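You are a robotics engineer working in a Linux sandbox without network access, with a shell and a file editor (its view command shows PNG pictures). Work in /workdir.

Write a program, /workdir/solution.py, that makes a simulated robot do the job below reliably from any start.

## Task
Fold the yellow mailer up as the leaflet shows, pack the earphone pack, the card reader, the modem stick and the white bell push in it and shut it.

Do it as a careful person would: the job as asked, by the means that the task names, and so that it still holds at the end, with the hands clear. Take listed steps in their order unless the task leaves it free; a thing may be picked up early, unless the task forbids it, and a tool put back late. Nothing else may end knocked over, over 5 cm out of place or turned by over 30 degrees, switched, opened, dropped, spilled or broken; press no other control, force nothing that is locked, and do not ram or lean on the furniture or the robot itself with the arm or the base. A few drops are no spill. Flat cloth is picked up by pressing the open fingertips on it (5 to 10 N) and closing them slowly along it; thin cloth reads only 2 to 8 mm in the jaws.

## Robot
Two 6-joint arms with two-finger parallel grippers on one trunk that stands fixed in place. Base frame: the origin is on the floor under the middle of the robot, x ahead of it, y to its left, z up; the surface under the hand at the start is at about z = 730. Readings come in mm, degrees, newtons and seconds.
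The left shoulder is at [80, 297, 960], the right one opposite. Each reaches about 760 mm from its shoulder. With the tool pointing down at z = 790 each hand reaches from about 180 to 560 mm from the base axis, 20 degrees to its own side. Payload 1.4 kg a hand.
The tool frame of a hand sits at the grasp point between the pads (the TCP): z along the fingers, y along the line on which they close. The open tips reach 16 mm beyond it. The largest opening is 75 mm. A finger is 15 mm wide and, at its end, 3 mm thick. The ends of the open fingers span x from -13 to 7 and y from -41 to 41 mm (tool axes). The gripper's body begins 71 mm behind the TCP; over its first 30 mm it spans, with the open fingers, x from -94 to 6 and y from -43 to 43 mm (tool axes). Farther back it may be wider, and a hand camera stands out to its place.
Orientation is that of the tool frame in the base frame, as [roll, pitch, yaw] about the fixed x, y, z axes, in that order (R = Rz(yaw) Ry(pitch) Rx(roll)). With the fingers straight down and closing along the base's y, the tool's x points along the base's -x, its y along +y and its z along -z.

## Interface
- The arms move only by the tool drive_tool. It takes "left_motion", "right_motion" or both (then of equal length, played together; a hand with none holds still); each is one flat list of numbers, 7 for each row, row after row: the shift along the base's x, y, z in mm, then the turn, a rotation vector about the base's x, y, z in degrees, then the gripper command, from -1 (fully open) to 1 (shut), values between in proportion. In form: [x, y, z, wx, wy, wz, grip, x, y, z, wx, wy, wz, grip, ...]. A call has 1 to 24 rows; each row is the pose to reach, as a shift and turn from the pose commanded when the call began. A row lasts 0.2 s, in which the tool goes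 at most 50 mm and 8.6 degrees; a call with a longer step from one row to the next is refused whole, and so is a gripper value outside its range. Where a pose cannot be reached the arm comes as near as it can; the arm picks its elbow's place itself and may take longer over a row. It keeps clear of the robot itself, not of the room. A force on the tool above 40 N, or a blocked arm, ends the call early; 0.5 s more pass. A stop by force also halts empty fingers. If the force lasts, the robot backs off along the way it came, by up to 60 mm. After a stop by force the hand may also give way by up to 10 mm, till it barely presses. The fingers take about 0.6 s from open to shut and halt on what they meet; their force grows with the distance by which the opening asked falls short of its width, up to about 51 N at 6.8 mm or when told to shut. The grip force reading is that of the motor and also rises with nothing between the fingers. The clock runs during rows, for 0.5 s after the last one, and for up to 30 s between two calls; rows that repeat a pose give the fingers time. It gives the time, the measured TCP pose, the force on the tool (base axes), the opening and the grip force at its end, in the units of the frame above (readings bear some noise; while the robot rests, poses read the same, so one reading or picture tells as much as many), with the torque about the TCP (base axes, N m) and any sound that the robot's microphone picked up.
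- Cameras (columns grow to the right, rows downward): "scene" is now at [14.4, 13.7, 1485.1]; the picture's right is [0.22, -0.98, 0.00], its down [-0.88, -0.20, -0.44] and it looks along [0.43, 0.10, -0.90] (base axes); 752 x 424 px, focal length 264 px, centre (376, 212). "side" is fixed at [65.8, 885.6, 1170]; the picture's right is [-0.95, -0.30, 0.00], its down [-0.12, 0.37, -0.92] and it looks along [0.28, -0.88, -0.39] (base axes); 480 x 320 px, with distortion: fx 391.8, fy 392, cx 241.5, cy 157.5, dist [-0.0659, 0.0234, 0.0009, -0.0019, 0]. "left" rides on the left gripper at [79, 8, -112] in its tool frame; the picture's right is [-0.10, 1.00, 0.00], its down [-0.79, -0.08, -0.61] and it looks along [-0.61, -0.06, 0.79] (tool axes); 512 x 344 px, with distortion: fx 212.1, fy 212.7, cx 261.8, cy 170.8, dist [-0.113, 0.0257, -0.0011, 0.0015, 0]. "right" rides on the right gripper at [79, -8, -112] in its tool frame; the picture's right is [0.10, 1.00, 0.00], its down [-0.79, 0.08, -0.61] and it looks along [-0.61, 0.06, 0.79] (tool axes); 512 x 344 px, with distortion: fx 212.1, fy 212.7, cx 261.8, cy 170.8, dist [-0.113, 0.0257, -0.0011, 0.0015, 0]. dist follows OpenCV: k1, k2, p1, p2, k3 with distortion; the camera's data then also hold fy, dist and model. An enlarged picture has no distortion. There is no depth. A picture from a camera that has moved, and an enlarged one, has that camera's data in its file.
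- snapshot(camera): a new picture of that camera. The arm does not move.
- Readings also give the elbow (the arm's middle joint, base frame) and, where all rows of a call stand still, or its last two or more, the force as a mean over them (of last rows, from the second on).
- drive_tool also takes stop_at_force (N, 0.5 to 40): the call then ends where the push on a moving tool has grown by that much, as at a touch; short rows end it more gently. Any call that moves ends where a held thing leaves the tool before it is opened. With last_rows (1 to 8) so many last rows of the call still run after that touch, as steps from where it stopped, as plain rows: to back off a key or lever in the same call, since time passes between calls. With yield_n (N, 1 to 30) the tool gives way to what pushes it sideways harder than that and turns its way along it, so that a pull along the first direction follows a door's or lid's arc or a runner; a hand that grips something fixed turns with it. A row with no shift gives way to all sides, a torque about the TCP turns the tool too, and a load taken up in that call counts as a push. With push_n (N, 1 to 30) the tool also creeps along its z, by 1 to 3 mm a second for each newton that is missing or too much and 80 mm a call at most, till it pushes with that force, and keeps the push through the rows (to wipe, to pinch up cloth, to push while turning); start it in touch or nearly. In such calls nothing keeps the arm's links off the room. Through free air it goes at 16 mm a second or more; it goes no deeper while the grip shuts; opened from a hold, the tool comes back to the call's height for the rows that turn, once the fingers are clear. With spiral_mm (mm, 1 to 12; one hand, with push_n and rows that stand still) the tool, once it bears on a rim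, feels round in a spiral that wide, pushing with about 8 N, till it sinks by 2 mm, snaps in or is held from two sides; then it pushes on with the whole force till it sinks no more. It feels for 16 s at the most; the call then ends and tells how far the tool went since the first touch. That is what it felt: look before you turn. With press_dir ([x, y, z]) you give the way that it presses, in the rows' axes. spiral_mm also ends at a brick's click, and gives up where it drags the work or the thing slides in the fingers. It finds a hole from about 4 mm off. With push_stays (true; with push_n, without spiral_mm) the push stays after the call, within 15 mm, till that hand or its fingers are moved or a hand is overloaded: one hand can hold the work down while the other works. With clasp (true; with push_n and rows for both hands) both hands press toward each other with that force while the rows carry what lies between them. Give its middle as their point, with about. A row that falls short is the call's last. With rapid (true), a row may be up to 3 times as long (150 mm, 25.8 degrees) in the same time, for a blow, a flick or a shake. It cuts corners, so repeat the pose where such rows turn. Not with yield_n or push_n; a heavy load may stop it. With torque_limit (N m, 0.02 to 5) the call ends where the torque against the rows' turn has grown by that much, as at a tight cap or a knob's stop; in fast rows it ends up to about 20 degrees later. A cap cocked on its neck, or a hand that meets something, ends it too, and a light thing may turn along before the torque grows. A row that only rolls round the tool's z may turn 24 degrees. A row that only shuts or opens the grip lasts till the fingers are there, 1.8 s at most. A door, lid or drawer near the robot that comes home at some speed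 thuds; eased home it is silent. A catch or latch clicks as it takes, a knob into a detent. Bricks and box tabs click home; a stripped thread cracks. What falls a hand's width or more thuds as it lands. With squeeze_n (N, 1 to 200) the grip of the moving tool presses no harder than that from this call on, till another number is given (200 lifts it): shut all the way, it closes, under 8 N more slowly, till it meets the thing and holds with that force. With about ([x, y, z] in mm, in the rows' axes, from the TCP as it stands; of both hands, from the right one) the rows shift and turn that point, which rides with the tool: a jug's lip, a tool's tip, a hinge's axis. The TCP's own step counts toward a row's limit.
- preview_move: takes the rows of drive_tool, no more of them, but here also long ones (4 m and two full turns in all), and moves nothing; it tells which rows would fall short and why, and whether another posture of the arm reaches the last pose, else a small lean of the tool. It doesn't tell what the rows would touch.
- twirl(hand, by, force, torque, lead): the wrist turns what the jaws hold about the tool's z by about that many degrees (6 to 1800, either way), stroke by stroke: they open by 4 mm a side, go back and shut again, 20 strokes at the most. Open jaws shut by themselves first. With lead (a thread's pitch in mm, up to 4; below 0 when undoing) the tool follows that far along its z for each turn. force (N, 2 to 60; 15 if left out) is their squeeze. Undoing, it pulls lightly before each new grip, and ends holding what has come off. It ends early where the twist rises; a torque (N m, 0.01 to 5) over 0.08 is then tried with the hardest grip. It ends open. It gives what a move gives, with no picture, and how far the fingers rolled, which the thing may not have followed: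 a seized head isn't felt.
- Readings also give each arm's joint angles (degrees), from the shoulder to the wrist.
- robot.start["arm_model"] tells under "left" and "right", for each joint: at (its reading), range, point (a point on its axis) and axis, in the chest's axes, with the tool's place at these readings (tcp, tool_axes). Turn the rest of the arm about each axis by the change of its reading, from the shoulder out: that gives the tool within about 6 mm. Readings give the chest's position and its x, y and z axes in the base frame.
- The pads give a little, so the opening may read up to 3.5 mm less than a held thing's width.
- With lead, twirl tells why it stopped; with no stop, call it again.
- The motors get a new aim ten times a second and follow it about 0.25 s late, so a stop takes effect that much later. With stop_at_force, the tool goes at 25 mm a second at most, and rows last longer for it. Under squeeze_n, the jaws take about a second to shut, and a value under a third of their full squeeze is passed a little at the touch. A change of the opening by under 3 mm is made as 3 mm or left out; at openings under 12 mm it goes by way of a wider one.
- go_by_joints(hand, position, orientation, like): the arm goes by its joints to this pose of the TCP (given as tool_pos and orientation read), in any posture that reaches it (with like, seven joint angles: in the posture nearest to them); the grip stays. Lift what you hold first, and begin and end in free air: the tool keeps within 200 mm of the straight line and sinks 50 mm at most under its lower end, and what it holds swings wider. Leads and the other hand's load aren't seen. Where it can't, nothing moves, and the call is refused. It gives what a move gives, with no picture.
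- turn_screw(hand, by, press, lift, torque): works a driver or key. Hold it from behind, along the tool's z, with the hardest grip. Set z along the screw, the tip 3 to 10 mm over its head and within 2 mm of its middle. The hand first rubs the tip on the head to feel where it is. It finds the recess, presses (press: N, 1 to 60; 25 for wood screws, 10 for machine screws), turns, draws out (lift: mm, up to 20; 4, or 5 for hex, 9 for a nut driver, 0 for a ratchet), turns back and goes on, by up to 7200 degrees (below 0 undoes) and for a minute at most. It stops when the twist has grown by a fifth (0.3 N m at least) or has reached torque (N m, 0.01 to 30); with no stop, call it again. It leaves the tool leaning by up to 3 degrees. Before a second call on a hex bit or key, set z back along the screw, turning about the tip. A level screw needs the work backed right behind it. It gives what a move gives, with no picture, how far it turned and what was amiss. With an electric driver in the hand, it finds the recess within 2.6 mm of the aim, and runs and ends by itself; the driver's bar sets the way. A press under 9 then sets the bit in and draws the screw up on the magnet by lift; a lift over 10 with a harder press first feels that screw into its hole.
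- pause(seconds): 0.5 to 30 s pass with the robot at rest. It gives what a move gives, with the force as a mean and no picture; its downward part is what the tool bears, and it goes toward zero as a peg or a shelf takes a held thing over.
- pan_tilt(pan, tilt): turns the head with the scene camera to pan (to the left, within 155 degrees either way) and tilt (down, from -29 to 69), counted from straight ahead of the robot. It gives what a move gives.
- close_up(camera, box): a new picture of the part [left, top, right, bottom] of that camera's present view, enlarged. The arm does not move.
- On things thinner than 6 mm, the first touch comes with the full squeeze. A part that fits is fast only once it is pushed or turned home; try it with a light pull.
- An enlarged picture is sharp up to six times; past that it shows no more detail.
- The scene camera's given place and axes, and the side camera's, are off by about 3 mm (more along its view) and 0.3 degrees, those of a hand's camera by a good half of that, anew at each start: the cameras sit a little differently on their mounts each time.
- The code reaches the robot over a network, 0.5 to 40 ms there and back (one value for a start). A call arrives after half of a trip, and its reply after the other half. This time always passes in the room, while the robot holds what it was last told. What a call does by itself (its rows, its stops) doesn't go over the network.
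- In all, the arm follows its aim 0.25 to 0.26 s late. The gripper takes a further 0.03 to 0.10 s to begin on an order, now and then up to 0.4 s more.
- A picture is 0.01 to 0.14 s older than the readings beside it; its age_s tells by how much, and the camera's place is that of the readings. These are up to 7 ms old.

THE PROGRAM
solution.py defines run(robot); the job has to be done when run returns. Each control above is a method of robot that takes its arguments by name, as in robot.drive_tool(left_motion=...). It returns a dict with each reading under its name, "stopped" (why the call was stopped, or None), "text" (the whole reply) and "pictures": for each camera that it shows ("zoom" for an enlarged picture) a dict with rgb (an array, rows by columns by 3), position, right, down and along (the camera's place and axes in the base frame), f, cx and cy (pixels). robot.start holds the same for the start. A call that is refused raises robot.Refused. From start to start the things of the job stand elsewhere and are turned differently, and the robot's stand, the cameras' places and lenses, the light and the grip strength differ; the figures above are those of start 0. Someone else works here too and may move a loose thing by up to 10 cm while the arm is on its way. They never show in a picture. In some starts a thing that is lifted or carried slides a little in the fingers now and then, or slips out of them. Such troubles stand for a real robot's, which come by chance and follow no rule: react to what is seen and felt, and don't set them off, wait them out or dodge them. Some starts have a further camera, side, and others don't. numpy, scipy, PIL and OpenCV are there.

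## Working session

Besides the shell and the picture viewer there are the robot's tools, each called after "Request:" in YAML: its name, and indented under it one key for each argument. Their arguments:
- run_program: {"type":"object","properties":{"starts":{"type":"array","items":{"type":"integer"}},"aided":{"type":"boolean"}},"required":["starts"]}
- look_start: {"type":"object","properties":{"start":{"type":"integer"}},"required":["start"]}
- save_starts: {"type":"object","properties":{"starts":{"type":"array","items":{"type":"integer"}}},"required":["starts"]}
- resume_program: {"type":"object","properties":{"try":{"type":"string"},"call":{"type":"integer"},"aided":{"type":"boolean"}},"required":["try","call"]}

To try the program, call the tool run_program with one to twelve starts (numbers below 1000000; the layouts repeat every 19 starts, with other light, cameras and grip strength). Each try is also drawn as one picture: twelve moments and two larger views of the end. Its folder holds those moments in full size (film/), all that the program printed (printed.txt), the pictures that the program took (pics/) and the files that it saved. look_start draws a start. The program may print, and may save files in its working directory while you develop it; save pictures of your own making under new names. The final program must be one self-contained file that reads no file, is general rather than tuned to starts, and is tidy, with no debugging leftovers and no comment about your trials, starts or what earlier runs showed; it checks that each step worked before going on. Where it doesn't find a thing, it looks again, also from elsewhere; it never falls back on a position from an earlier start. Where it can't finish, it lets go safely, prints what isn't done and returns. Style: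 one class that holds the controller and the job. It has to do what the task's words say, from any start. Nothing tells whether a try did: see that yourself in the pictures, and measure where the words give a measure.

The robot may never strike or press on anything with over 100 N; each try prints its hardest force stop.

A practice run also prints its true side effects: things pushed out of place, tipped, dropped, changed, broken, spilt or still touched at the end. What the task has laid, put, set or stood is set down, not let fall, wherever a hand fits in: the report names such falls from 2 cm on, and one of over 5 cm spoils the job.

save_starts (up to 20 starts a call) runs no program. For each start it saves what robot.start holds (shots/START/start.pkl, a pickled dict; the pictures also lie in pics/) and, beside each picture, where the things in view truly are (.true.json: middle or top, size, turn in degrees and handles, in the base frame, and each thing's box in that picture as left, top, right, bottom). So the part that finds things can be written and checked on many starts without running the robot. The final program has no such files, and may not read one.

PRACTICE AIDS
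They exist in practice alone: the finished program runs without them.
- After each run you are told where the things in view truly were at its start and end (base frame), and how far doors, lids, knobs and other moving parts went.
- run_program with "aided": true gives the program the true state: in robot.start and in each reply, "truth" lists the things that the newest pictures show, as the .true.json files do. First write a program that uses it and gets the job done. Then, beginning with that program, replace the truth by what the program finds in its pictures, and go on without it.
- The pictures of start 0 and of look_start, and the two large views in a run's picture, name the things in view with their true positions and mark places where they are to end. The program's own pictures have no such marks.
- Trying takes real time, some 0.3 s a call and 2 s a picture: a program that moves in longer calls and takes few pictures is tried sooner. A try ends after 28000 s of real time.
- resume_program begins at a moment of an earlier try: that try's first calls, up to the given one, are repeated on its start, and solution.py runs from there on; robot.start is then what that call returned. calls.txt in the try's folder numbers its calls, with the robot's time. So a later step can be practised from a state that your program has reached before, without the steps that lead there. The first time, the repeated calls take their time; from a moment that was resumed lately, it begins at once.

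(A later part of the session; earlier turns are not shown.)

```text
truly, at the end (base frame, mm): yellow mailer middle [415.0, 16.0, 731.0], turned -90.0 degrees; earphone pack middle [409.0, -24.0, 741.0], turned 92.0 degrees; yellow mailer inside top [419.0, 16.0, 733.0], turned -90.0 degrees; card reader middle [408.0, 51.0, 741.0], turned -90.0 degrees; modem stick middle [453.0, 57.0, 741.0], turned 100.0 degrees; white bell push middle [453.0, -27.0, 742.0], turned 89.0 degrees; yellow mailer left wall top middle [415.0, 112.0, 795.0], turned to 88.8 degrees (shut 90.0, open 0.0); yellow mailer left front ear middle [381.0, 112.0, 762.0], turned to 89.5 degrees (shut 90.0, open 0.0); yellow mailer left outer wall middle [415.0, 115.0, 763.0], turned to 89.6 degrees (shut 90.0, open 0.0); yellow mailer left inner wall middle [415.0, 108.0, 764.0], turned to 90.5 degrees (shut 90.0, open 0.0); yellow mailer left lid wing middle [416.0, 101.0, 769.0], turned to 95.8 degrees (shut 90.0, open 0.0); yellow mailer right wall top middle [415.0, -79.0, 795.0], turned to 86.1 degrees (shut 90.0, open 0.0); yellow mailer right front ear middle [380.0, -79.0, 762.0], turned to 89.5 degrees (shut 90.0, open 0.0); yellow mailer left back ear middle [449.0, 111.0, 761.0], turned to 89.6 degrees (shut 90.0, open 0.0); yellow mailer right outer wall middle [415.0, -82.0, 763.0], turned to 89.6 degrees (shut 90.0, open 0.0); yellow mailer right inner wall middle [415.0, -75.0, 764.0], turned to 93.2 degrees (shut 90.0, open 0.0)
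truly, parts that move: yellow mailer right front ear turns from 90 (shut) to 0 (open) degrees: -0 at the start, -6.6 to 163.6 on the way, 89.5 at the end; yellow mailer right outer wall turns from 90 (shut) to 0 (open) degrees: 0 at the start, -0.1 to 90.6 on the way, 89.6 at the end; yellow mailer right wall top turns from 90 (shut) to 0 (open) degrees: 0 at the start, -0.2 to 87.1 on the way, 86.1 at the end; yellow mailer right inner wall turns from 90 (shut) to 0 (open) degrees: 0 at the start, 0 to 103.5 on the way, 93.2 at the end; yellow mailer front wall turns from 90 (shut) to 0 (open) degrees: 0 at the start, 0 to 138 on the way, 89.3 at the end; yellow mailer right back ear turns from 90 (shut) to 0 (open) degrees: 0 at the start, -1.3 to 156.4 on the way, 89.5 at the end; yellow mailer back wall turns from 90 (shut) to 0 (open) degrees: -0 at the start, -0 to 91.2 on the way, 91 at the end; yellow mailer left front ear turns from 90 (shut) to 0 (open) degrees: -0 at the start, -6.6 to 158.1 on the way, 89.5 at the end
starting the walls: stopped in row 16 (left hand): the force on the tool passed its limit at 40 N (the readings are from after the stop); the commanded pose is now the measured one
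The mailer is folded, packed and shut.

start 216: the program ran to its end; ended at 826 s after 572 calls; force stops 0; side effects: none; picture: runs/082_start216/film.png
truly, at the start (base frame, mm): yellow mailer middle [236.0, -48.0, 731.0], turned -115.0 degrees; earphone pack middle [321.0, -312.0, 738.0], turned -74.0 degrees; yellow mailer inside top [240.0, -50.0, 733.0], turned -115.0 degrees; card reader middle [200.0, -342.0, 738.0], turned -95.0 degrees; modem stick middle [410.0, 236.0, 738.0], turned 118.0 degrees; white bell push middle [465.0, 358.0, 739.0], turned 92.0 degrees; yellow mailer right lid wing middle [359.0, -225.0, 731.0], turned to 0.0 degrees (shut 90.0, open 0.0); yellow mailer left inner wall middle [319.0, 133.0, 731.0], turned to 0.0 degrees (shut 90.0, open 0.0); yellow mailer left wall top middle [305.0, 102.0, 731.0], turned to 0.0 degrees (shut 90.0, open 0.0); yellow mailer right back ear middle [269.0, -197.0, 731.0], turned to 0.0 degrees (shut 90.0, open 0.0); yellow mailer left outer wall middle [290.0, 70.0, 731.0], turned to 0.0 degrees (shut 90.0, open 0.0); yellow mailer lid middle [404.0, -125.0, 731.0], turned to -0.0 degrees (shut 90.0, open 0.0); yellow mailer left back ear middle [371.0, 25.0, 731.0], turned to 0.0 degrees (shut 90.0, open 0.0); yellow mailer tuck flap middle [484.0, -161.0, 731.0], turned to -0.0 degrees (shut 90.0, open 0.0); yellow mailer back wall middle [321.0, -87.0, 731.0], turned to -0.0 degrees (shut 90.0, open 0.0); yellow mailer left front ear middle [204.0, 101.0, 731.0], turned to -0.0 degrees (shut 90.0, open 0.0)
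truly, at the end (base frame, mm): yellow mailer middle [410.0, 3.0, 731.0], turned -91.0 degrees; earphone pack middle [405.0, -31.0, 741.0], turned -91.0 degrees; yellow mailer inside top [414.0, 3.0, 733.0], turned -91.0 degrees; card reader middle [406.0, 35.0, 741.0], turned -92.0 degrees; modem stick middle [448.0, 47.0, 741.0], turned 92.0 degrees; white bell push middle [452.0, -43.0, 742.0], turned 87.0 degrees; yellow mailer left wall top middle [411.0, 98.0, 795.0], turned to 88.7 degrees (shut 90.0, open 0.0); yellow mailer left front ear middle [377.0, 99.0, 762.0], turned to 89.5 degrees (shut 90.0, open 0.0); yellow mailer right wall top middle [409.0, -92.0, 795.0], turned to 89.6 degrees (shut 90.0, open 0.0); yellow mailer left outer wall middle [411.0, 102.0, 763.0], turned to 89.6 degrees (shut 90.0, open 0.0); yellow mailer right front ear middle [374.0, -91.0, 762.0], turned to 89.5 degrees (shut 90.0, open 0.0); yellow mailer left inner wall middle [411.0, 95.0, 764.0], turned to 90.7 degrees (shut 90.0, open 0.0); yellow mailer right outer wall middle [409.0, -95.0, 763.0], turned to 89.6 degrees (shut 90.0, open 0.0); yellow mailer left lid wing middle [412.0, 88.0, 769.0], turned to 95.8 degrees (shut 90.0, open 0.0); yellow mailer right inner wall middle [409.0, -88.0, 764.0], turned to 89.8 degrees (shut 90.0, open 0.0); yellow mailer left back ear middle [445.0, 98.0, 761.0], turned to 89.6 degrees (shut 90.0, open 0.0)
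truly, parts that move: yellow mailer right lid wing turns from 90 (shut) to 0 (open) degrees: 0 at the start, 0 to 160.8 on the way, 94.8 at the end; yellow mailer left inner wall turns from 90 (shut) to 0 (open) degrees: 0 at the start, -0.1 to 111.1 on the way, 90.7 at the end; yellow mailer left wall top turns from 90 (shut) to 0 (open) degrees: 0 at the start, -0.2 to 90.3 on the way, 88.7 at the end; yellow mailer right back ear turns from 90 (shut) to 0 (open) degrees: 0 at the start, -1.4 to 159.2 on the way, 89.5 at the end; yellow mailer left outer wall turns from 90 (shut) to 0 (open) degrees: 0 at the start, -0.3 to 90.7 on the way, 89.6 at the end; yellow mailer lid turns from 90 (shut) to 0 (open) degrees: -0 at the start, -4.5 to 91.3 on the way, 91.2 at the end; yellow mailer left back ear turns from 90 (shut) to 0 (open) degrees: 0 at the start, -1.4 to 152.2 on the way, 89.6 at the end; yellow mailer tuck flap turns from 90 (shut) to 0 (open) degrees: -0 at the start, -5 to 123.5 on the way, 88.3 at the end
starting the walls: the edge slipped off the finger
The mailer is folded, packed and shut.

start 217: the program ran to its end; ended at 837 s after 565 calls; force stops 0; side effects: none; picture: runs/082_start217/film.png
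truly, at the start (base frame, mm): yellow mailer middle [277.0, 9.0, 731.0], turned -113.0 degrees; earphone pack middle [411.0, -306.0, 738.0], turned -142.0 degrees; yellow mailer inside top [280.0, 8.0, 733.0], turned -113.0 degrees; card reader middle [295.0, -327.0, 738.0], turned -126.0 degrees; modem stick middle [587.0, 292.0, 738.0], turned 151.0 degrees; white bell push middle [393.0, 301.0, 739.0], turned 152.0 degrees; yellow mailer right back ear middle [313.0, -139.0, 731.0], turned to 0.0 degrees (shut 90.0, open 0.0); yellow mailer right outer wall middle [226.0, -110.0, 731.0], turned to 0.0 degrees (shut 90.0, open 0.0); yellow mailer right wall top middle [212.0, -142.0, 731.0], turned to 0.0 degrees (shut 90.0, open 0.0); yellow mailer right lid wing middle [404.0, -165.0, 731.0], turned to 0.0 degrees (shut 90.0, open 0.0); yellow mailer back wall middle [362.0, -28.0, 731.0], turned to -0.0 degrees (shut 90.0, open 0.0); yellow mailer right inner wall middle [198.0, -174.0, 731.0], turned to 0.0 degrees (shut 90.0, open 0.0); yellow mailer left wall top middle [342.0, 161.0, 731.0], turned to 0.0 degrees (shut 90.0, open 0.0); yellow mailer left outer wall middle [328.0, 129.0, 731.0], turned to 0.0 degrees (shut 90.0, open 0.0); yellow mailer left front ear middle [241.0, 158.0, 731.0], turned to -0.0 degrees (shut 90.0, open 0.0); yellow mailer left inner wall middle [355.0, 192.0, 731.0], turned to 0.0 degrees (shut 90.0, open 0.0)
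truly, at the end (base frame, mm): yellow mailer middle [429.0, -1.0, 731.0], turned -89.0 degrees; earphone pack middle [423.0, -34.0, 741.0], turned -89.0 degrees; yellow mailer inside top [433.0, -1.0, 733.0], turned -89.0 degrees; card reader middle [421.0, 36.0, 741.0], turned -90.0 degrees; modem stick middle [466.0, 48.0, 741.0], turned 101.0 degrees; white bell push middle [470.0, -47.0, 742.0], turned 87.0 degrees; yellow mailer left wall top middle [427.0, 94.0, 795.0], turned to 88.8 degrees (shut 90.0, open 0.0); yellow mailer right wall top middle [430.0, -96.0, 795.0], turned to 88.2 degrees (shut 90.0, open 0.0); yellow mailer right front ear middle [396.0, -97.0, 762.0], turned to 89.5 degrees (shut 90.0, open 0.0); yellow mailer left front ear middle [393.0, 94.0, 762.0], turned to 89.5 degrees (shut 90.0, open 0.0); yellow mailer left outer wall middle [427.0, 98.0, 763.0], turned to 89.6 degrees (shut 90.0, open 0.0); yellow mailer right outer wall middle [430.0, -99.0, 763.0], turned to 89.6 degrees (shut 90.0, open 0.0); yellow mailer left inner wall middle [427.0, 90.0, 764.0], turned to 90.5 degrees (shut 90.0, open 0.0); yellow mailer right inner wall middle [430.0, -92.0, 764.0], turned to 91.1 degrees (shut 90.0, open 0.0); yellow mailer right lid wing middle [431.0, -86.0, 769.0], turned to 93.6 degrees (shut 90.0, open 0.0); yellow mailer left lid wing middle [428.0, 83.0, 769.0], turned to 97.3 degrees (shut 90.0, open 0.0)
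truly, parts that move: yellow mailer right back ear turns from 90 (shut) to 0 (open) degrees: 0 at the start, -3.6 to 160 on the way, 89.5 at the end; yellow mailer right outer wall turns from 90 (shut) to 0 (open) degrees: 0 at the start, -0.1 to 90.5 on the way, 89.6 at the end; yellow mailer right wall top turns from 90 (shut) to 0 (open) degrees: 0 at the start, -0.8 to 89.4 on the way, 88.2 at the end; yellow mailer right lid wing turns from 90 (shut) to 0 (open) degrees: 0 at the start, 0 to 158.7 on the way, 93.6 at the end; yellow mailer back wall turns from 90 (shut) to 0 (open) degrees: -0 at the start, -0 to 91.2 on the way, 91.1 at the end; yellow mailer right inner wall turns from 90 (shut) to 0 (open) degrees: 0 at the start, -0.4 to 109.8 on the way, 91.1 at the end; yellow mailer left wall top turns from 90 (shut) to 0 (open) degrees: 0 at the start, -0.2 to 90 on the way, 88.8 at the end; yellow mailer left outer wall turns from 90 (shut) to 0 (open) degrees: 0 at the start, -0.1 to 91.4 on the way, 89.6 at the end
starting the walls: the edge slipped off the finger
The mailer is folded, packed and shut.

start 218: the program ran to its end; ended at 842 s after 568 calls; force stops 0; side effects: none; picture: runs/082_start218/film.png
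truly, at the start (base frame, mm): yellow mailer middle [321.0, 44.0, 731.0], turned -105.0 degrees; earphone pack middle [381.0, -282.0, 738.0], turned -31.0 degrees; yellow mailer inside top [325.0, 43.0, 733.0], turned -105.0 degrees; card reader middle [554.0, -252.0, 738.0], turned 88.0 degrees; modem stick middle [501.0, 260.0, 738.0], turned -19.0 degrees; white bell push middle [260.0, 365.0, 739.0], turned 4.0 degrees; yellow mailer left front ear middle [265.0, 186.0, 731.0], turned to -0.0 degrees (shut 90.0, open 0.0); yellow mailer left outer wall middle [355.0, 169.0, 731.0], turned to 0.0 degrees (shut 90.0, open 0.0); yellow mailer left wall top middle [364.0, 203.0, 731.0], turned to 0.0 degrees (shut 90.0, open 0.0); yellow mailer front wall middle [232.0, 68.0, 731.0], turned to 0.0 degrees (shut 90.0, open 0.0); yellow mailer left inner wall middle [373.0, 236.0, 731.0], turned to 0.0 degrees (shut 90.0, open 0.0); yellow mailer left back ear middle [442.0, 138.0, 731.0], turned to 0.0 degrees (shut 90.0, open 0.0); yellow mailer back wall middle [411.0, 20.0, 731.0], turned to -0.0 degrees (shut 90.0, open 0.0); yellow mailer right front ear middle [200.0, -50.0, 731.0], turned to -0.0 degrees (shut 90.0, open 0.0); yellow mailer right outer wall middle [287.0, -81.0, 731.0], turned to 0.0 degrees (shut 90.0, open 0.0); yellow mailer left lid wing middle [529.0, 102.0, 731.0], turned to 0.0 degrees (shut 90.0, open 0.0)
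truly, at the end (base frame, mm): yellow mailer middle [422.0, 6.0, 731.0], turned -90.0 degrees; earphone pack middle [416.0, -26.0, 741.0], turned 90.0 degrees; yellow mailer inside top [426.0, 6.0, 733.0], turned -90.0 degrees; card reader middle [418.0, 47.0, 741.0], turned 90.0 degrees; modem stick middle [460.0, 48.0, 741.0], turned -88.0 degrees; white bell push middle [461.0, -39.0, 742.0], turned -98.0 degrees; yellow mailer left wall top middle [421.0, 101.0, 795.0], turned to 88.4 degrees (shut 90.0, open 0.0); yellow mailer left front ear middle [387.0, 101.0, 762.0], turned to 89.5 degrees (shut 90.0, open 0.0); yellow mailer left outer wall middle [421.0, 104.0, 763.0], turned to 89.6 degrees (shut 90.0, open 0.0); yellow mailer right wall top middle [422.0, -90.0, 795.0], turned to 88.9 degrees (shut 90.0, open 0.0); yellow mailer left inner wall middle [421.0, 97.0, 764.0], turned to 90.9 degrees (shut 90.0, open 0.0); yellow mailer right front ear middle [388.0, -90.0, 762.0], turned to 89.5 degrees (shut 90.0, open 0.0); yellow mailer left lid wing middle [422.0, 90.0, 769.0], turned to 95.5 degrees (shut 90.0, open 0.0); yellow mailer right outer wall middle [422.0, -93.0, 763.0], turned to 89.6 degrees (shut 90.0, open 0.0); yellow mailer left back ear middle [455.0, 101.0, 761.0], turned to 89.6 degrees (shut 90.0, open 0.0); yellow mailer right inner wall middle [422.0, -86.0, 764.0], turned to 90.5 degrees (shut 90.0, open 0.0)
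truly, parts that move: yellow mailer left front ear turns from 90 (shut) to 0 (open) degrees: -0 at the start, -4.7 to 159.2 on the way, 89.5 at the end; yellow mailer left outer wall turns from 90 (shut) to 0 (open) degrees: 0 at the start, -0.1 to 90.6 on the way, 89.6 at the end; yellow mailer left wall top turns from 90 (shut) to 0 (open) degrees: 0 at the start, -0.2 to 89.8 on the way, 88.4 at the end; yellow mailer front wall turns from 90 (shut) to 0 (open) degrees: 0 at the start, 0 to 137 on the way, 89.2 at the end; yellow mailer left inner wall turns from 90 (shut) to 0 (open) degrees: 0 at the start, 0 to 111.2 on the way, 90.9 at the end; yellow mailer left back ear turns from 90 (shut) to 0 (open) degrees: 0 at the start, -1.4 to 150.1 on the way, 89.6 at the end; yellow mailer back wall turns from 90 (shut) to 0 (open) degrees: -0 at the start, -0 to 91.2 on the way, 91.2 at the end; yellow mailer right front ear turns from 90 (shut) to 0 (open) degrees: -0 at the start, -4.7 to 159.8 on the way, 89.5 at the end
starting the walls: the edge slipped off the finger
starting the walls: the edge slipped off the finger
The mailer is folded, packed and shut.

start 235: the program ran to its end; ended at 382 s after 274 calls; force stops 0; side effects: none; picture: runs/082_start235/film.png
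truly, at the start (base frame, mm): yellow mailer middle [236.0, -48.0, 731.0], turned -115.0 degrees; earphone pack middle [321.0, -312.0, 738.0], turned -74.0 degrees; yellow mailer inside top [240.0, -50.0, 733.0], turned -115.0 degrees; card reader middle [200.0, -342.0, 738.0], turned -95.0 degrees; modem stick middle [410.0, 236.0, 738.0], turned 118.0 degrees; white bell push middle [465.0, 358.0, 739.0], turned 92.0 degrees; yellow mailer left outer wall middle [290.0, 70.0, 731.0], turned to 0.0 degrees (shut 90.0, open 0.0); yellow mailer left wall top middle [305.0, 102.0, 731.0], turned to 0.0 degrees (shut 90.0, open 0.0); yellow mailer left front ear middle [204.0, 101.0, 731.0], turned to -0.0 degrees (shut 90.0, open 0.0); yellow mailer left inner wall middle [319.0, 133.0, 731.0], turned to 0.0 degrees (shut 90.0, open 0.0); yellow mailer left back ear middle [371.0, 25.0, 731.0], turned to 0.0 degrees (shut 90.0, open 0.0); yellow mailer right back ear middle [269.0, -197.0, 731.0], turned to 0.0 degrees (shut 90.0, open 0.0); yellow mailer front wall middle [152.0, -9.0, 731.0], turned to 0.0 degrees (shut 90.0, open 0.0); yellow mailer back wall middle [321.0, -87.0, 731.0], turned to -0.0 degrees (shut 90.0, open 0.0); yellow mailer right lid wing middle [359.0, -225.0, 731.0], turned to 0.0 degrees (shut 90.0, open 0.0); yellow mailer right outer wall middle [182.0, -166.0, 731.0], turned to 0.0 degrees (shut 90.0, open 0.0)
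truly, at the end (base frame, mm): yellow mailer middle [407.0, -6.0, 735.0], turned -90.0 degrees; earphone pack middle [420.0, -359.0, 738.0], turned -92.0 degrees; yellow mailer inside top [411.0, -6.0, 736.0], turned -90.0 degrees; card reader middle [200.0, -342.0, 738.0], turned -95.0 degrees; modem stick middle [318.0, 364.0, 738.0], turned 91.0 degrees; white bell push middle [465.0, 358.0, 739.0], turned 92.0 degrees; yellow mailer right inner wall middle [408.0, -206.0, 735.0], turned to 0.2 degrees (shut 90.0, open 0.0); yellow mailer left inner wall middle [406.0, 193.0, 736.0], turned to 0.4 degrees (shut 90.0, open 0.0); yellow mailer right wall top middle [408.0, -171.0, 735.0], turned to -0.2 degrees (shut 90.0, open 0.0); yellow mailer right front ear middle [330.0, -129.0, 763.0], turned to -0.4 degrees (shut 90.0, open 0.0); yellow mailer left wall top middle [407.0, 158.0, 735.0], turned to 0.5 degrees (shut 90.0, open 0.0); yellow mailer left front ear middle [329.0, 116.0, 763.0], turned to -0.1 degrees (shut 90.0, open 0.0); yellow mailer right outer wall middle [408.0, -136.0, 735.0], turned to 0.0 degrees (shut 90.0, open 0.0); yellow mailer left outer wall middle [407.0, 124.0, 735.0], turned to 0.8 degrees (shut 90.0, open 0.0); yellow mailer right back ear middle [499.0, -128.0, 736.0], turned to 1.1 degrees (shut 90.0, open 0.0); yellow mailer left back ear middle [498.0, 116.0, 736.0], turned to 1.1 degrees (shut 90.0, open 0.0)
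truly, parts that move: yellow mailer left outer wall turns from 90 (shut) to 0 (open) degrees: 0 at the start, 0 to 2.2 on the way, 0.8 at the end; yellow mailer left wall top turns from 90 (shut) to 0 (open) degrees: 0 at the start, 0 to 0.5 on the way, 0.5 at the end; yellow mailer left front ear turns from 90 (shut) to 0 (open) degrees: -0 at the start, -0.1 to -0 on the way, -0.1 at the end; yellow mailer left inner wall turns from 90 (shut) to 0 (open) degrees: 0 at the start, 0 to 0.4 on the way, 0.4 at the end; yellow mailer left back ear turns from 90 (shut) to 0 (open) degrees: 0 at the start, 0 to 1.6 on the way, 1.1 at the end; yellow mailer right back ear turns from 90 (shut) to 0 (open) degrees: 0 at the start, 0 to 1.1 on the way, 1.1 at the end; yellow mailer front wall turns from 90 (shut) to 0 (open) degrees: 0 at the start, 0 to 95.4 on the way, 53.7 at the end; yellow mailer back wall turns from 90 (shut) to 0 (open) degrees: -0 at the start, -0 to 56.4 on the way, 10.9 at the end
starting the walls: the edge slipped off the finger
Stopped: creasing the back wall did not work. Not done: the front and back walls, the ears, the side walls, packing, shutting the lid.
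```

```bash
cd /workdir && cat src/6_pack.py && cat runs/082_start214/printed.txt
```

```text
    # ------------------------------------------------------------------ finding the four things

    def plan_view(self, name, around=None):
        """A camera's view from above: which cells are hidden, and which show bare table, the mailer or a thing's colour."""
        picture = self.enlarged(corners_of(around._replace(yaw=0, size=(260, 400, 0)))) if around else self.trued(name)
        seen, camera = self.from_above(picture, 'smooth', *PLAN, PLAN_HEIGHT) + 4, picture['position']
        far = np.hypot(PLAN[0][:, None] - camera[0], PLAN[1] - camera[1]) > 200 + camera[2] - TABLE
        hidden = np.uint8(far | np.isnan(seen[..., 0]))
        if name == 'scene':
            cv2.fillConvexPoly(hidden, on_plan(camera, OWN_BODY), 1, shift=4)
            for hand in HANDS:
                at, turn, points, _ = chain(hand, self.read_joints(hand))
                parts = [np.vstack([end + LINK @ turn.T for end in points[i:i + 2]]) for i in (1, 2, 3)] + [at + GRIPPER @ turn.T]
                for part in parts:
                    cv2.fillConvexPoly(hidden, on_plan(camera, part), 1, shift=4)
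        seen[hidden > 0] = np.nan
        red, green, blue = np.moveaxis(seen, 2, 0)
        red, green, blue = colours = np.moveaxis(seen / np.median(seen[(blue > 1.06 * red) & (green > 45)], 0), 2, 0)
        table = (np.abs(red / blue - 1) < 0.15) & (green > 0.55) & (green < 1.6)
        lit, share = (cv2.GaussianBlur(np.float32(np.where(table, layer, 0)), (0, 0), 10) + 0.01 for layer in (green, 1))
        red, green, blue = colours * share / lit
        bright = np.moveaxis(seen, 2, 0) > 250
        mailer = (blue < np.where(bright[1], 0.7, 0.55) * green) & (red < 2.1 * green) & (green > 0.45)
        return {'camera': camera, 'hidden': cv2.dilate(hidden, np.ones((3, 3))) > 0, 'mailer': mailer,
                'bare': (green > 0.68) & (green < 1.3) & (red > 0.8 * blue) & (red < 1.25 * blue),
                'pale': np.nan_to_num(np.clip((red - 1) / 0.35, 0, 1)) * (blue > 0.7 * green),
                'earphone pack': (red < 0.82 * green) & (blue > 0.55 * green) & (green > 0.25),
                'card reader': red > np.where(blue > 0.7 * green, 1.7, 2.1) * green,
                'modem stick': np.maximum(red, green) < 0.57,
                'white bell push': (green > np.where(bright[0] & bright[1], 1.12, 1.28)) & ((blue > 1.1) | bright[2])}

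    @staticmethod
    def spot(plan, name, least=0.5):
        """The patch of a thing's colour that has its outline, lying flat or on its side; None if there is none."""
        size, half, found = THINGS[name].size, 32, []
        closed = cv2.morphologyEx(plan[name].astype(np.uint8), cv2.MORPH_CLOSE, np.ones((5, 5)))
        cv2.drawContours(closed, cv2.findContours(closed, cv2.RETR_EXTERNAL, cv2.CHAIN_APPROX_SIMPLE)[0], -1, 1, -1)
        patches = cv2.morphologyEx(closed, cv2.MORPH_OPEN, np.ones((3, 3)))
        for outline in cv2.findContours(patches, cv2.RETR_LIST, cv2.CHAIN_APPROX_NONE)[0]:
            hull, cut_off = cv2.convexHull(outline), plan['hidden'][outline[..., 1], outline[..., 0]].any()
            if cut_off or not 0.35 < cv2.contourArea(hull) * CELL ** 2 / size[0] / size[1] < 2.2:
                continue
            middle = np.clip((hull.min(0) + hull.max(0))[0] // 2, half + 8, np.array(closed.shape[::-1]) - half - 9)
            window = tuple(slice(at - half - 8, at + half + 9) for at in middle[::-1])
            patch = cv2.fillConvexPoly(np.zeros_like(closed), hull, 1)[window]
            around = cv2.dilate(patch, np.ones((27, 27))) > cv2.dilate(patch, np.ones((7, 7)))
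            alone = np.mean((plan['bare'] | plan['mailer'])[window][around & ~plan['hidden'][window]])
            away = cv2.distanceTransform(1 - patch, cv2.DIST_L2, 5)
            seen = np.float32(np.maximum(1 - 0.7 * away, 1.3 * plan['pale'][window] - 1))
            x, y = PLAN[0][middle[1]], PLAN[1][middle[0]]
            for yaw, (lying, odds) in itertools.product(range(0, 180, 3), ((size, 1), ((size[0], size[2], size[1]), 0.85))):
                corners = corners_of(Sighting(0, x, y, yaw, lying))
                lit = corners[1::2] if name == 'white bell push' else corners
                shape = np.zeros((2 * half + 1,) * 2, np.float32)
                cv2.fillConvexPoly(shape, on_plan(plan['camera'], lit) - np.int32(16 * (middle - half)), 1, shift=4)
                template = 2 * shape - cv2.dilate(shape, np.ones((9, 9)))
                _, match, _, (column, row) = cv2.minMaxLoc(cv2.matchTemplate(seen, template, cv2.TM_CCORR))
                score = odds * np.sqrt(alone) * match / np.abs(template).sum()
                found.append(Sighting(score, x + (row - 8) * CELL, y + (column - 8) * CELL, yaw, lying))
        return max((thing for thing in found if thing.score > least), default=None)

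    def sightings(self, plan):
        """The things that a view shows. What lies within a better sighting is only a mark on that thing."""
        seen = {name: thing for name in THINGS if (thing := self.spot(plan, name))}
        return {name: thing for name, thing in seen.items()
                if not any(other.score > thing.score + 0.1 and np.hypot(other.x - thing.x, other.y - thing.y) < 34
                           for other in seen.values())}

    def find(self, name):
        """Look for a thing where it was last, then all over the table from the head and, place after place, from the hands.

        What the head's wide view shows counts once a close view bears it out. Only a thing that was put into the
        box may be out of sight.
        """
        last = self.things.get(name)
        for lookout in (None, ((300, 430, 150), (-90, 0, -20)), ((540, 400, 170), (-90, 0, -20)), ((310, 230, 170), (-60, 0, 0))):
            if lookout:
                self.move({hand: self.aim(hand, *lookout, FULL, pose=np.zeros(3)) for hand in HANDS}, speed=2, wait=1)
            for view in [('scene', last)] * bool(last and not lookout) + [('scene',), (LEFT,), (RIGHT,)]:
                seen = self.sightings(self.plan_view(*view))
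                if view == ('scene',):
                    seen = self.sightings(self.plan_view('scene', seen[name])) if name in seen else {}
                self.things.update(seen)
                if name in seen:
                    if lookout:
                        self.park(*HANDS)
                    return seen[name]
        self.park(*HANDS)
        if name not in self.laid_in:
            raise Unfinished(f'the {name} was not found')
        return last

    # ------------------------------------------------------------------ moving and packing them

    def in_box(self, thing):
        """A thing's corners in the mailer's frame."""
        return (corners_of(thing) - [self.pose[0], self.pose[1], TABLE]) @ rz(self.pose[2])

    def boxed(self, thing):
        return self.side_stands(LEFT) and np.all(np.abs(self.in_box(thing).mean(0)[:2]) < (60, 90))

    def obstacles(self, name):
        """Points on the mailer, on the other things, on the robot's front and where the leaflet may stand."""
        points = [corners_of(thing._replace(size=thing.size * np.array([part, 1, 1])))
                  for other, thing in self.things.items() if other != name for part in (1, 0.35)]
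        for panel, (turn, shift) in panel_frames(self.pose, self.angles).items():
            edge = rim(PANELS[panel].outline, 12)[:, :2]
            points.append(np.vstack([edge, (edge + edge.mean(0)) / 2]) @ turn[:, :2].T + shift)
        for y in range(-440, 441, 20):
            points.append([(170, y, 800), (170, y, 840), (170, y, 880)]
                          + [(self.room + 25 + height / 5, y, TABLE + height) for height in range(10, 250, 30)])
        points = np.vstack(points)
        return points[points[:, 2] > TABLE + 2 * CARD]

    def grip_on(self, hand, thing, angles, opening):
        point = thing.x, thing.y * SIDE[hand], 3 + CARD * self.boxed(thing)
        return self.standing_on(self.aim(hand, point, angles, opening, pose=np.zeros(3)))

    def reaches(self, hand, aim):
        tip = np.array([-1, aim.shift, 16])
        joints = inverse(hand, aim.point, aim.rotation, tip, JOINT_HOME)
        at, turn = chain(hand, joints)[:2]
        spare = np.minimum(joints - JOINT_LOW, JOINT_HIGH - joints).min()
        if np.linalg.norm(at + turn @ tip - aim.point) + np.linalg.norm(rotvec(turn @ aim.rotation.T)) > 1 or spare < 2:
            return False
        error, (place, rotation) = arm_errors(hand, joints) @ self.arm[hand], self.ordered[hand]
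        row = [*(at - error[:3] - 4 * X - place), *rotvec(rot(-error[3:]) @ turn @ rotation.T), 1 - 2 * aim.opening / FULL]
        return 'fall short' not in self.call('preview_move', **{hand + '_motion': [float(value) for value in row]})['text']

    def best_grip(self, hand, name):
        """The hand's angles and opening for a grip across a thing that is in reach and clear of all else."""
        thing, points, grips = self.things[name], self.obstacles(name), []
        for turn, skew, tilt, lean, play in itertools.product(
                (0, 180), (0, 20, -20), (0, 14, -14), (12, 0, 27, -12, -24, 42), (30, 12)):
            angles = (SIDE[hand] * thing.yaw + turn + skew + 175) % 360 - 175, tilt, lean
            opening = min(THINGS[name].size[1] + play + 0.4 * abs(skew), FULL)
            cramped = max(0, 15 - clearance(self.grip_on(hand, thing, angles, opening), points))
            awkward = abs(angles[0] + 45) / 100 + abs(skew) / 9 + abs(tilt) / 4 + abs(lean - THINGS[name].lean) / 13
            grips.append((cramped + awkward - play / 8, angles, opening))
        for _, angles, opening in sorted(grips):
            aim = self.grip_on(hand, thing, angles, opening)
            if angles[0] < 125 and self.reaches(hand, aim) and self.reaches(hand, self.backed_off(aim, 70)):
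                return angles, opening
        raise Unfinished(f'the {name} is out of reach')

    def beside_mailer(self, hand, yaw, opening):
        return self.aim(hand, (370, 330, 130), (yaw, 0, 10), opening, pose=np.zeros(3))

    def holds_thing(self, hand):
        return self.aims[hand].opening == 0 and self.now[hand + '_opening'] > 10

    def come_over(self, hand, name):
        """Come over a thing and see from there where it is now. Returns the hand's angles and opening for the grip."""
        yaw = 0
        for _ in range(4):
            planned, (angles, opening) = self.things[name], self.best_grip(hand, name)
            over = self.backed_off(self.grip_on(hand, planned, angles, opening), 70)
            self.move({hand: [self.beside_mailer(hand, (yaw + angles[0]) / 2, opening), self.backed_off(over, 45)]}, speed=2)
            self.move({hand: over}, wait=1)
            thing = planned if self.boxed(planned) else self.spot(self.plan_view(hand), name, 0.35)
            self.note('seen', name, planned, thing, angles, opening)
            if not thing:
                break
            self.things[name], turn = thing, (thing.yaw - planned.yaw + 90) % 180 - 90
            yaw = angles[0] + SIDE[hand] * turn
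            if np.hypot(thing.x - planned.x, thing.y - planned.y) < 22 and abs(turn) < 20:
                return (yaw, *angles[1:]), opening
        raise Unfinished(f'the {name} is not under the hand')

    def take(self, hand, name):
        angles, opening = self.come_over(hand, name)
        thing = self.things[name]
        wide, shut = (self.grip_on(hand, thing, angles, width) for width in (opening, thing.size[1]))
        self.move({hand: self.backed_off(wide, thing.size[2] + 12)})
        self.settle(hand, within=2)
        force = self.aims[hand].force
        self.move({hand: wide._replace(force=force)}, speed=0.4)
        for wait in (8, 2, 2, 2, 2, 2):
            before = self.now[hand + '_opening']
            self.move({hand: shut._replace(opening=0, force=force)}, wait=wait, squeeze_n=12)
            if before - self.now[hand + '_opening'] < 1:
                break
        self.st(hand, 'gripped')
        if not self.holds_thing(hand):
            raise Unfinished(f'the fingers closed beside the {name}')
        return angles

    def set_down(self, hand, way, over, down):
        """Lift the held thing, carry it over its place, lower it until it lies there and let go."""
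        self.carrying, width = True, self.now[hand + '_opening']
        for path, speed in (([self.backed_off(self.aims[hand], max(100 - self.tip(hand)[2], 5))], 1),
                            ([way, over], 1.5), ([self.backed_off(down, 26)], 0.8)):
            self.move({hand: [aim._replace(opening=0) for aim in path]}, speed=speed)
            if self.now[hand + '_opening'] < width - 4:
                self.carrying = False
                raise Unfinished('it has slipped in the fingers')
        self.settle(hand, within=2)
        self.move({hand: down._replace(opening=0, force=self.aims[hand].force - Z)}, speed=0.3, wait=1)
        self.st(hand, 'put', -1)
        self.carrying = False
        width = self.now[hand + '_opening']
        free = self.aims[hand]._replace(opening=width + 10, shift=np.sign(down.shift) * (width / 2 + 3))
        self.move({hand: free}, wait=4)
        self.move({hand: [self.backed_off(free, 25)._replace(force=free.force), over._replace(opening=free.opening)]},
                  squeeze_n=200)
        self.move({hand: way._replace(opening=FULL)}, speed=2)

    def transfer(self, name, pose, place, tilt):
        """Pick a thing up and set it down crosswise, with the foot of its near side at a place in the frame of a pose."""
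        hand = LEFT if self.things[name].y > 0 else RIGHT
        yaw, _, lean = self.take(hand, name)
        taken, way = self.aims[hand], self.beside_mailer(hand, (yaw - 90) / 2, 0)
        point = np.multiply(place, [1, SIDE[hand], 1]) + np.clip(self.tip(hand)[2], 3, 9) * Z
        lean = np.clip(lean, THINGS[name].lean - 3, THINGS[name].lean + 6) if point[1] > -30 else THINGS[name].lean
        down = self.aim(hand, point, (-90, tilt, lean), self.now[hand + '_opening'], -1, pose=pose)
        try:
            self.set_down(hand, way, self.backed_off(down, 108), down)
        except Unfinished:
            for _ in range(2):
                if self.holds_thing(hand):
                    with contextlib.suppress(Unfinished):
                        self.set_down(hand, way, self.backed_off(taken, 100), taken)
            raise
        x, y, _ = down.point + rz(pose[2]) @ X * self.things[name].size[1] / 2
        self.things[name] = self.things[name]._replace(x=x, y=y, yaw=pose[2] + 90)

    def clear_table(self):
        """Set aside the things that lie where the blank or the hands will have to go."""
        def off_zone(x, y):
            return -cv2.pointPolygonTest(zone, (float(x), float(y)), True)

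        def set_aside():
            def cost(x, y):
                crowding = sum(max(0, 125 - np.hypot(x - other.x, y - other.y)) for other in others)
                covered = 1 - bare[np.searchsorted(PLAN[0], x), np.searchsorted(PLAN[1], y)]
                return np.hypot(x - thing.x, y - thing.y) + 1500 * covered + 10 * crowding

            thing, others = self.things[name], [seen for other, seen in self.things.items() if other != name]
            bare = cv2.blur(np.float32(self.plan_view('scene')['bare']), (50, 40))
            spots = [(cost(x, y), x, y) for x in range(300, 561, 20) for y in np.sign(thing.y) * np.arange(240, 461, 20)
                     if off_zone(x, y) > 68]
            if not spots:
                raise Unfinished('there is no free place on the table')
            self.transfer(name, (*min(spots)[1:], 0), (-thing.size[1] / 2, 0, 0), 0)

        edge = blank_rim(20)[:, :2]
        swept = [edge @ rz(yaw)[:2, :2].T + (x, y) for x, y, yaw in (self.pose, self.lay_out_pose(), self.swing_pose())]
        zone = cv2.convexHull(np.float32(np.vstack(swept + [WORK_POSE[:2] + [(x, y) for x in (-50, 100) for y in (-280, 280)]])))
        for name in THINGS:
            self.find(name)
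        for name in sorted(THINGS, key=lambda name: -abs(self.things[name].y)):
            self.until(lambda: off_zone(*self.find(name)[1:3]) > 45, set_aside, f'setting the {name} aside', 4)

    def pack_thing(self, name):
        def step():
            self.place_box(SHUTTING_POSE)
            self.transfer(name, self.pose, (*thing.place, CARD), thing.tilt - max(self.angles['lid'], 4))
            self.laid_in.add(name)

        def packed():
            if not self.boxed(self.find(name)):
                self.laid_in.discard(name)
            self.note('packed', name)
            return name in self.laid_in

        thing = THINGS[name]
        try:
            self.until(packed, step, f'packing the {name}', 5)
        except Unfinished:
            if not self.boxed(self.find(name)):
                raise
            self.laid_in.add(name)

    def push_inward(self, name):
        """Slip a finger down between a thing and the side wall, and push the thing away from the wall."""
        def aim(height, opening, inward=0, push=0):
            return self.aim(hand, (np.clip(x + 4, 2, 30), 95.5 - inward, height), (0, 0, 38), opening, force=(0, push, -1))

        x, y, _ = self.in_box(self.things[name]).mean(0)
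        hand = LEFT if y > 0 else RIGHT
        self.pinch(hand, aim(36, 0))
        self.move({hand: [aim(36, 16, -5, 1), aim(11, 16, -5, 1)]}, speed=0.3, wait=2)
        self.st(hand, 'beside', -1)
        self.move({hand: [aim(12, 22, 7), aim(12, 30, 10)]}, speed=0.15, wait=3)
        self.st(hand, 'nudged', -1)
        self.move({hand: [aim(14, 22, 2), aim(45, 22), aim(110, 30)]}, speed=0.7)

    def pack(self):
        """Pack the things one by one, and see at the end that each is still in and leaves room for the lid's wings."""
        def clear_of_wings():
            x, y, _ = self.in_box(self.find(name)).T
            return np.all((np.abs(y) < 76) | (x > 10))

        for name in 2 * list(THINGS):
            self.pack_thing(name)
        for name in THINGS:
            with contextlib.suppress(Unfinished):
                self.until(clear_of_wings, lambda: self.push_inward(name), f'moving the {name} off the wall')
starting the walls: the edge slipped off the finger
packing the card reader: stopped in row 4 (right hand): the held thing left the tool; the commanded pose is now the measured one
packing the card reader: the fingers closed beside the card reader
packing the card reader: stopped in row 8 (left hand): the force on the tool passed its limit at 49 N (the readings are from after the stop); the commanded pose is now the measured one
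packing the card reader: the fingers closed beside the card reader
packing the card reader: the fingers closed beside the card reader
packing the modem stick: the modem stick is not under the hand
packing the modem stick: the modem stick is not under the hand
Stopped: the modem stick was not found. Not done: packing, shutting the lid.
```

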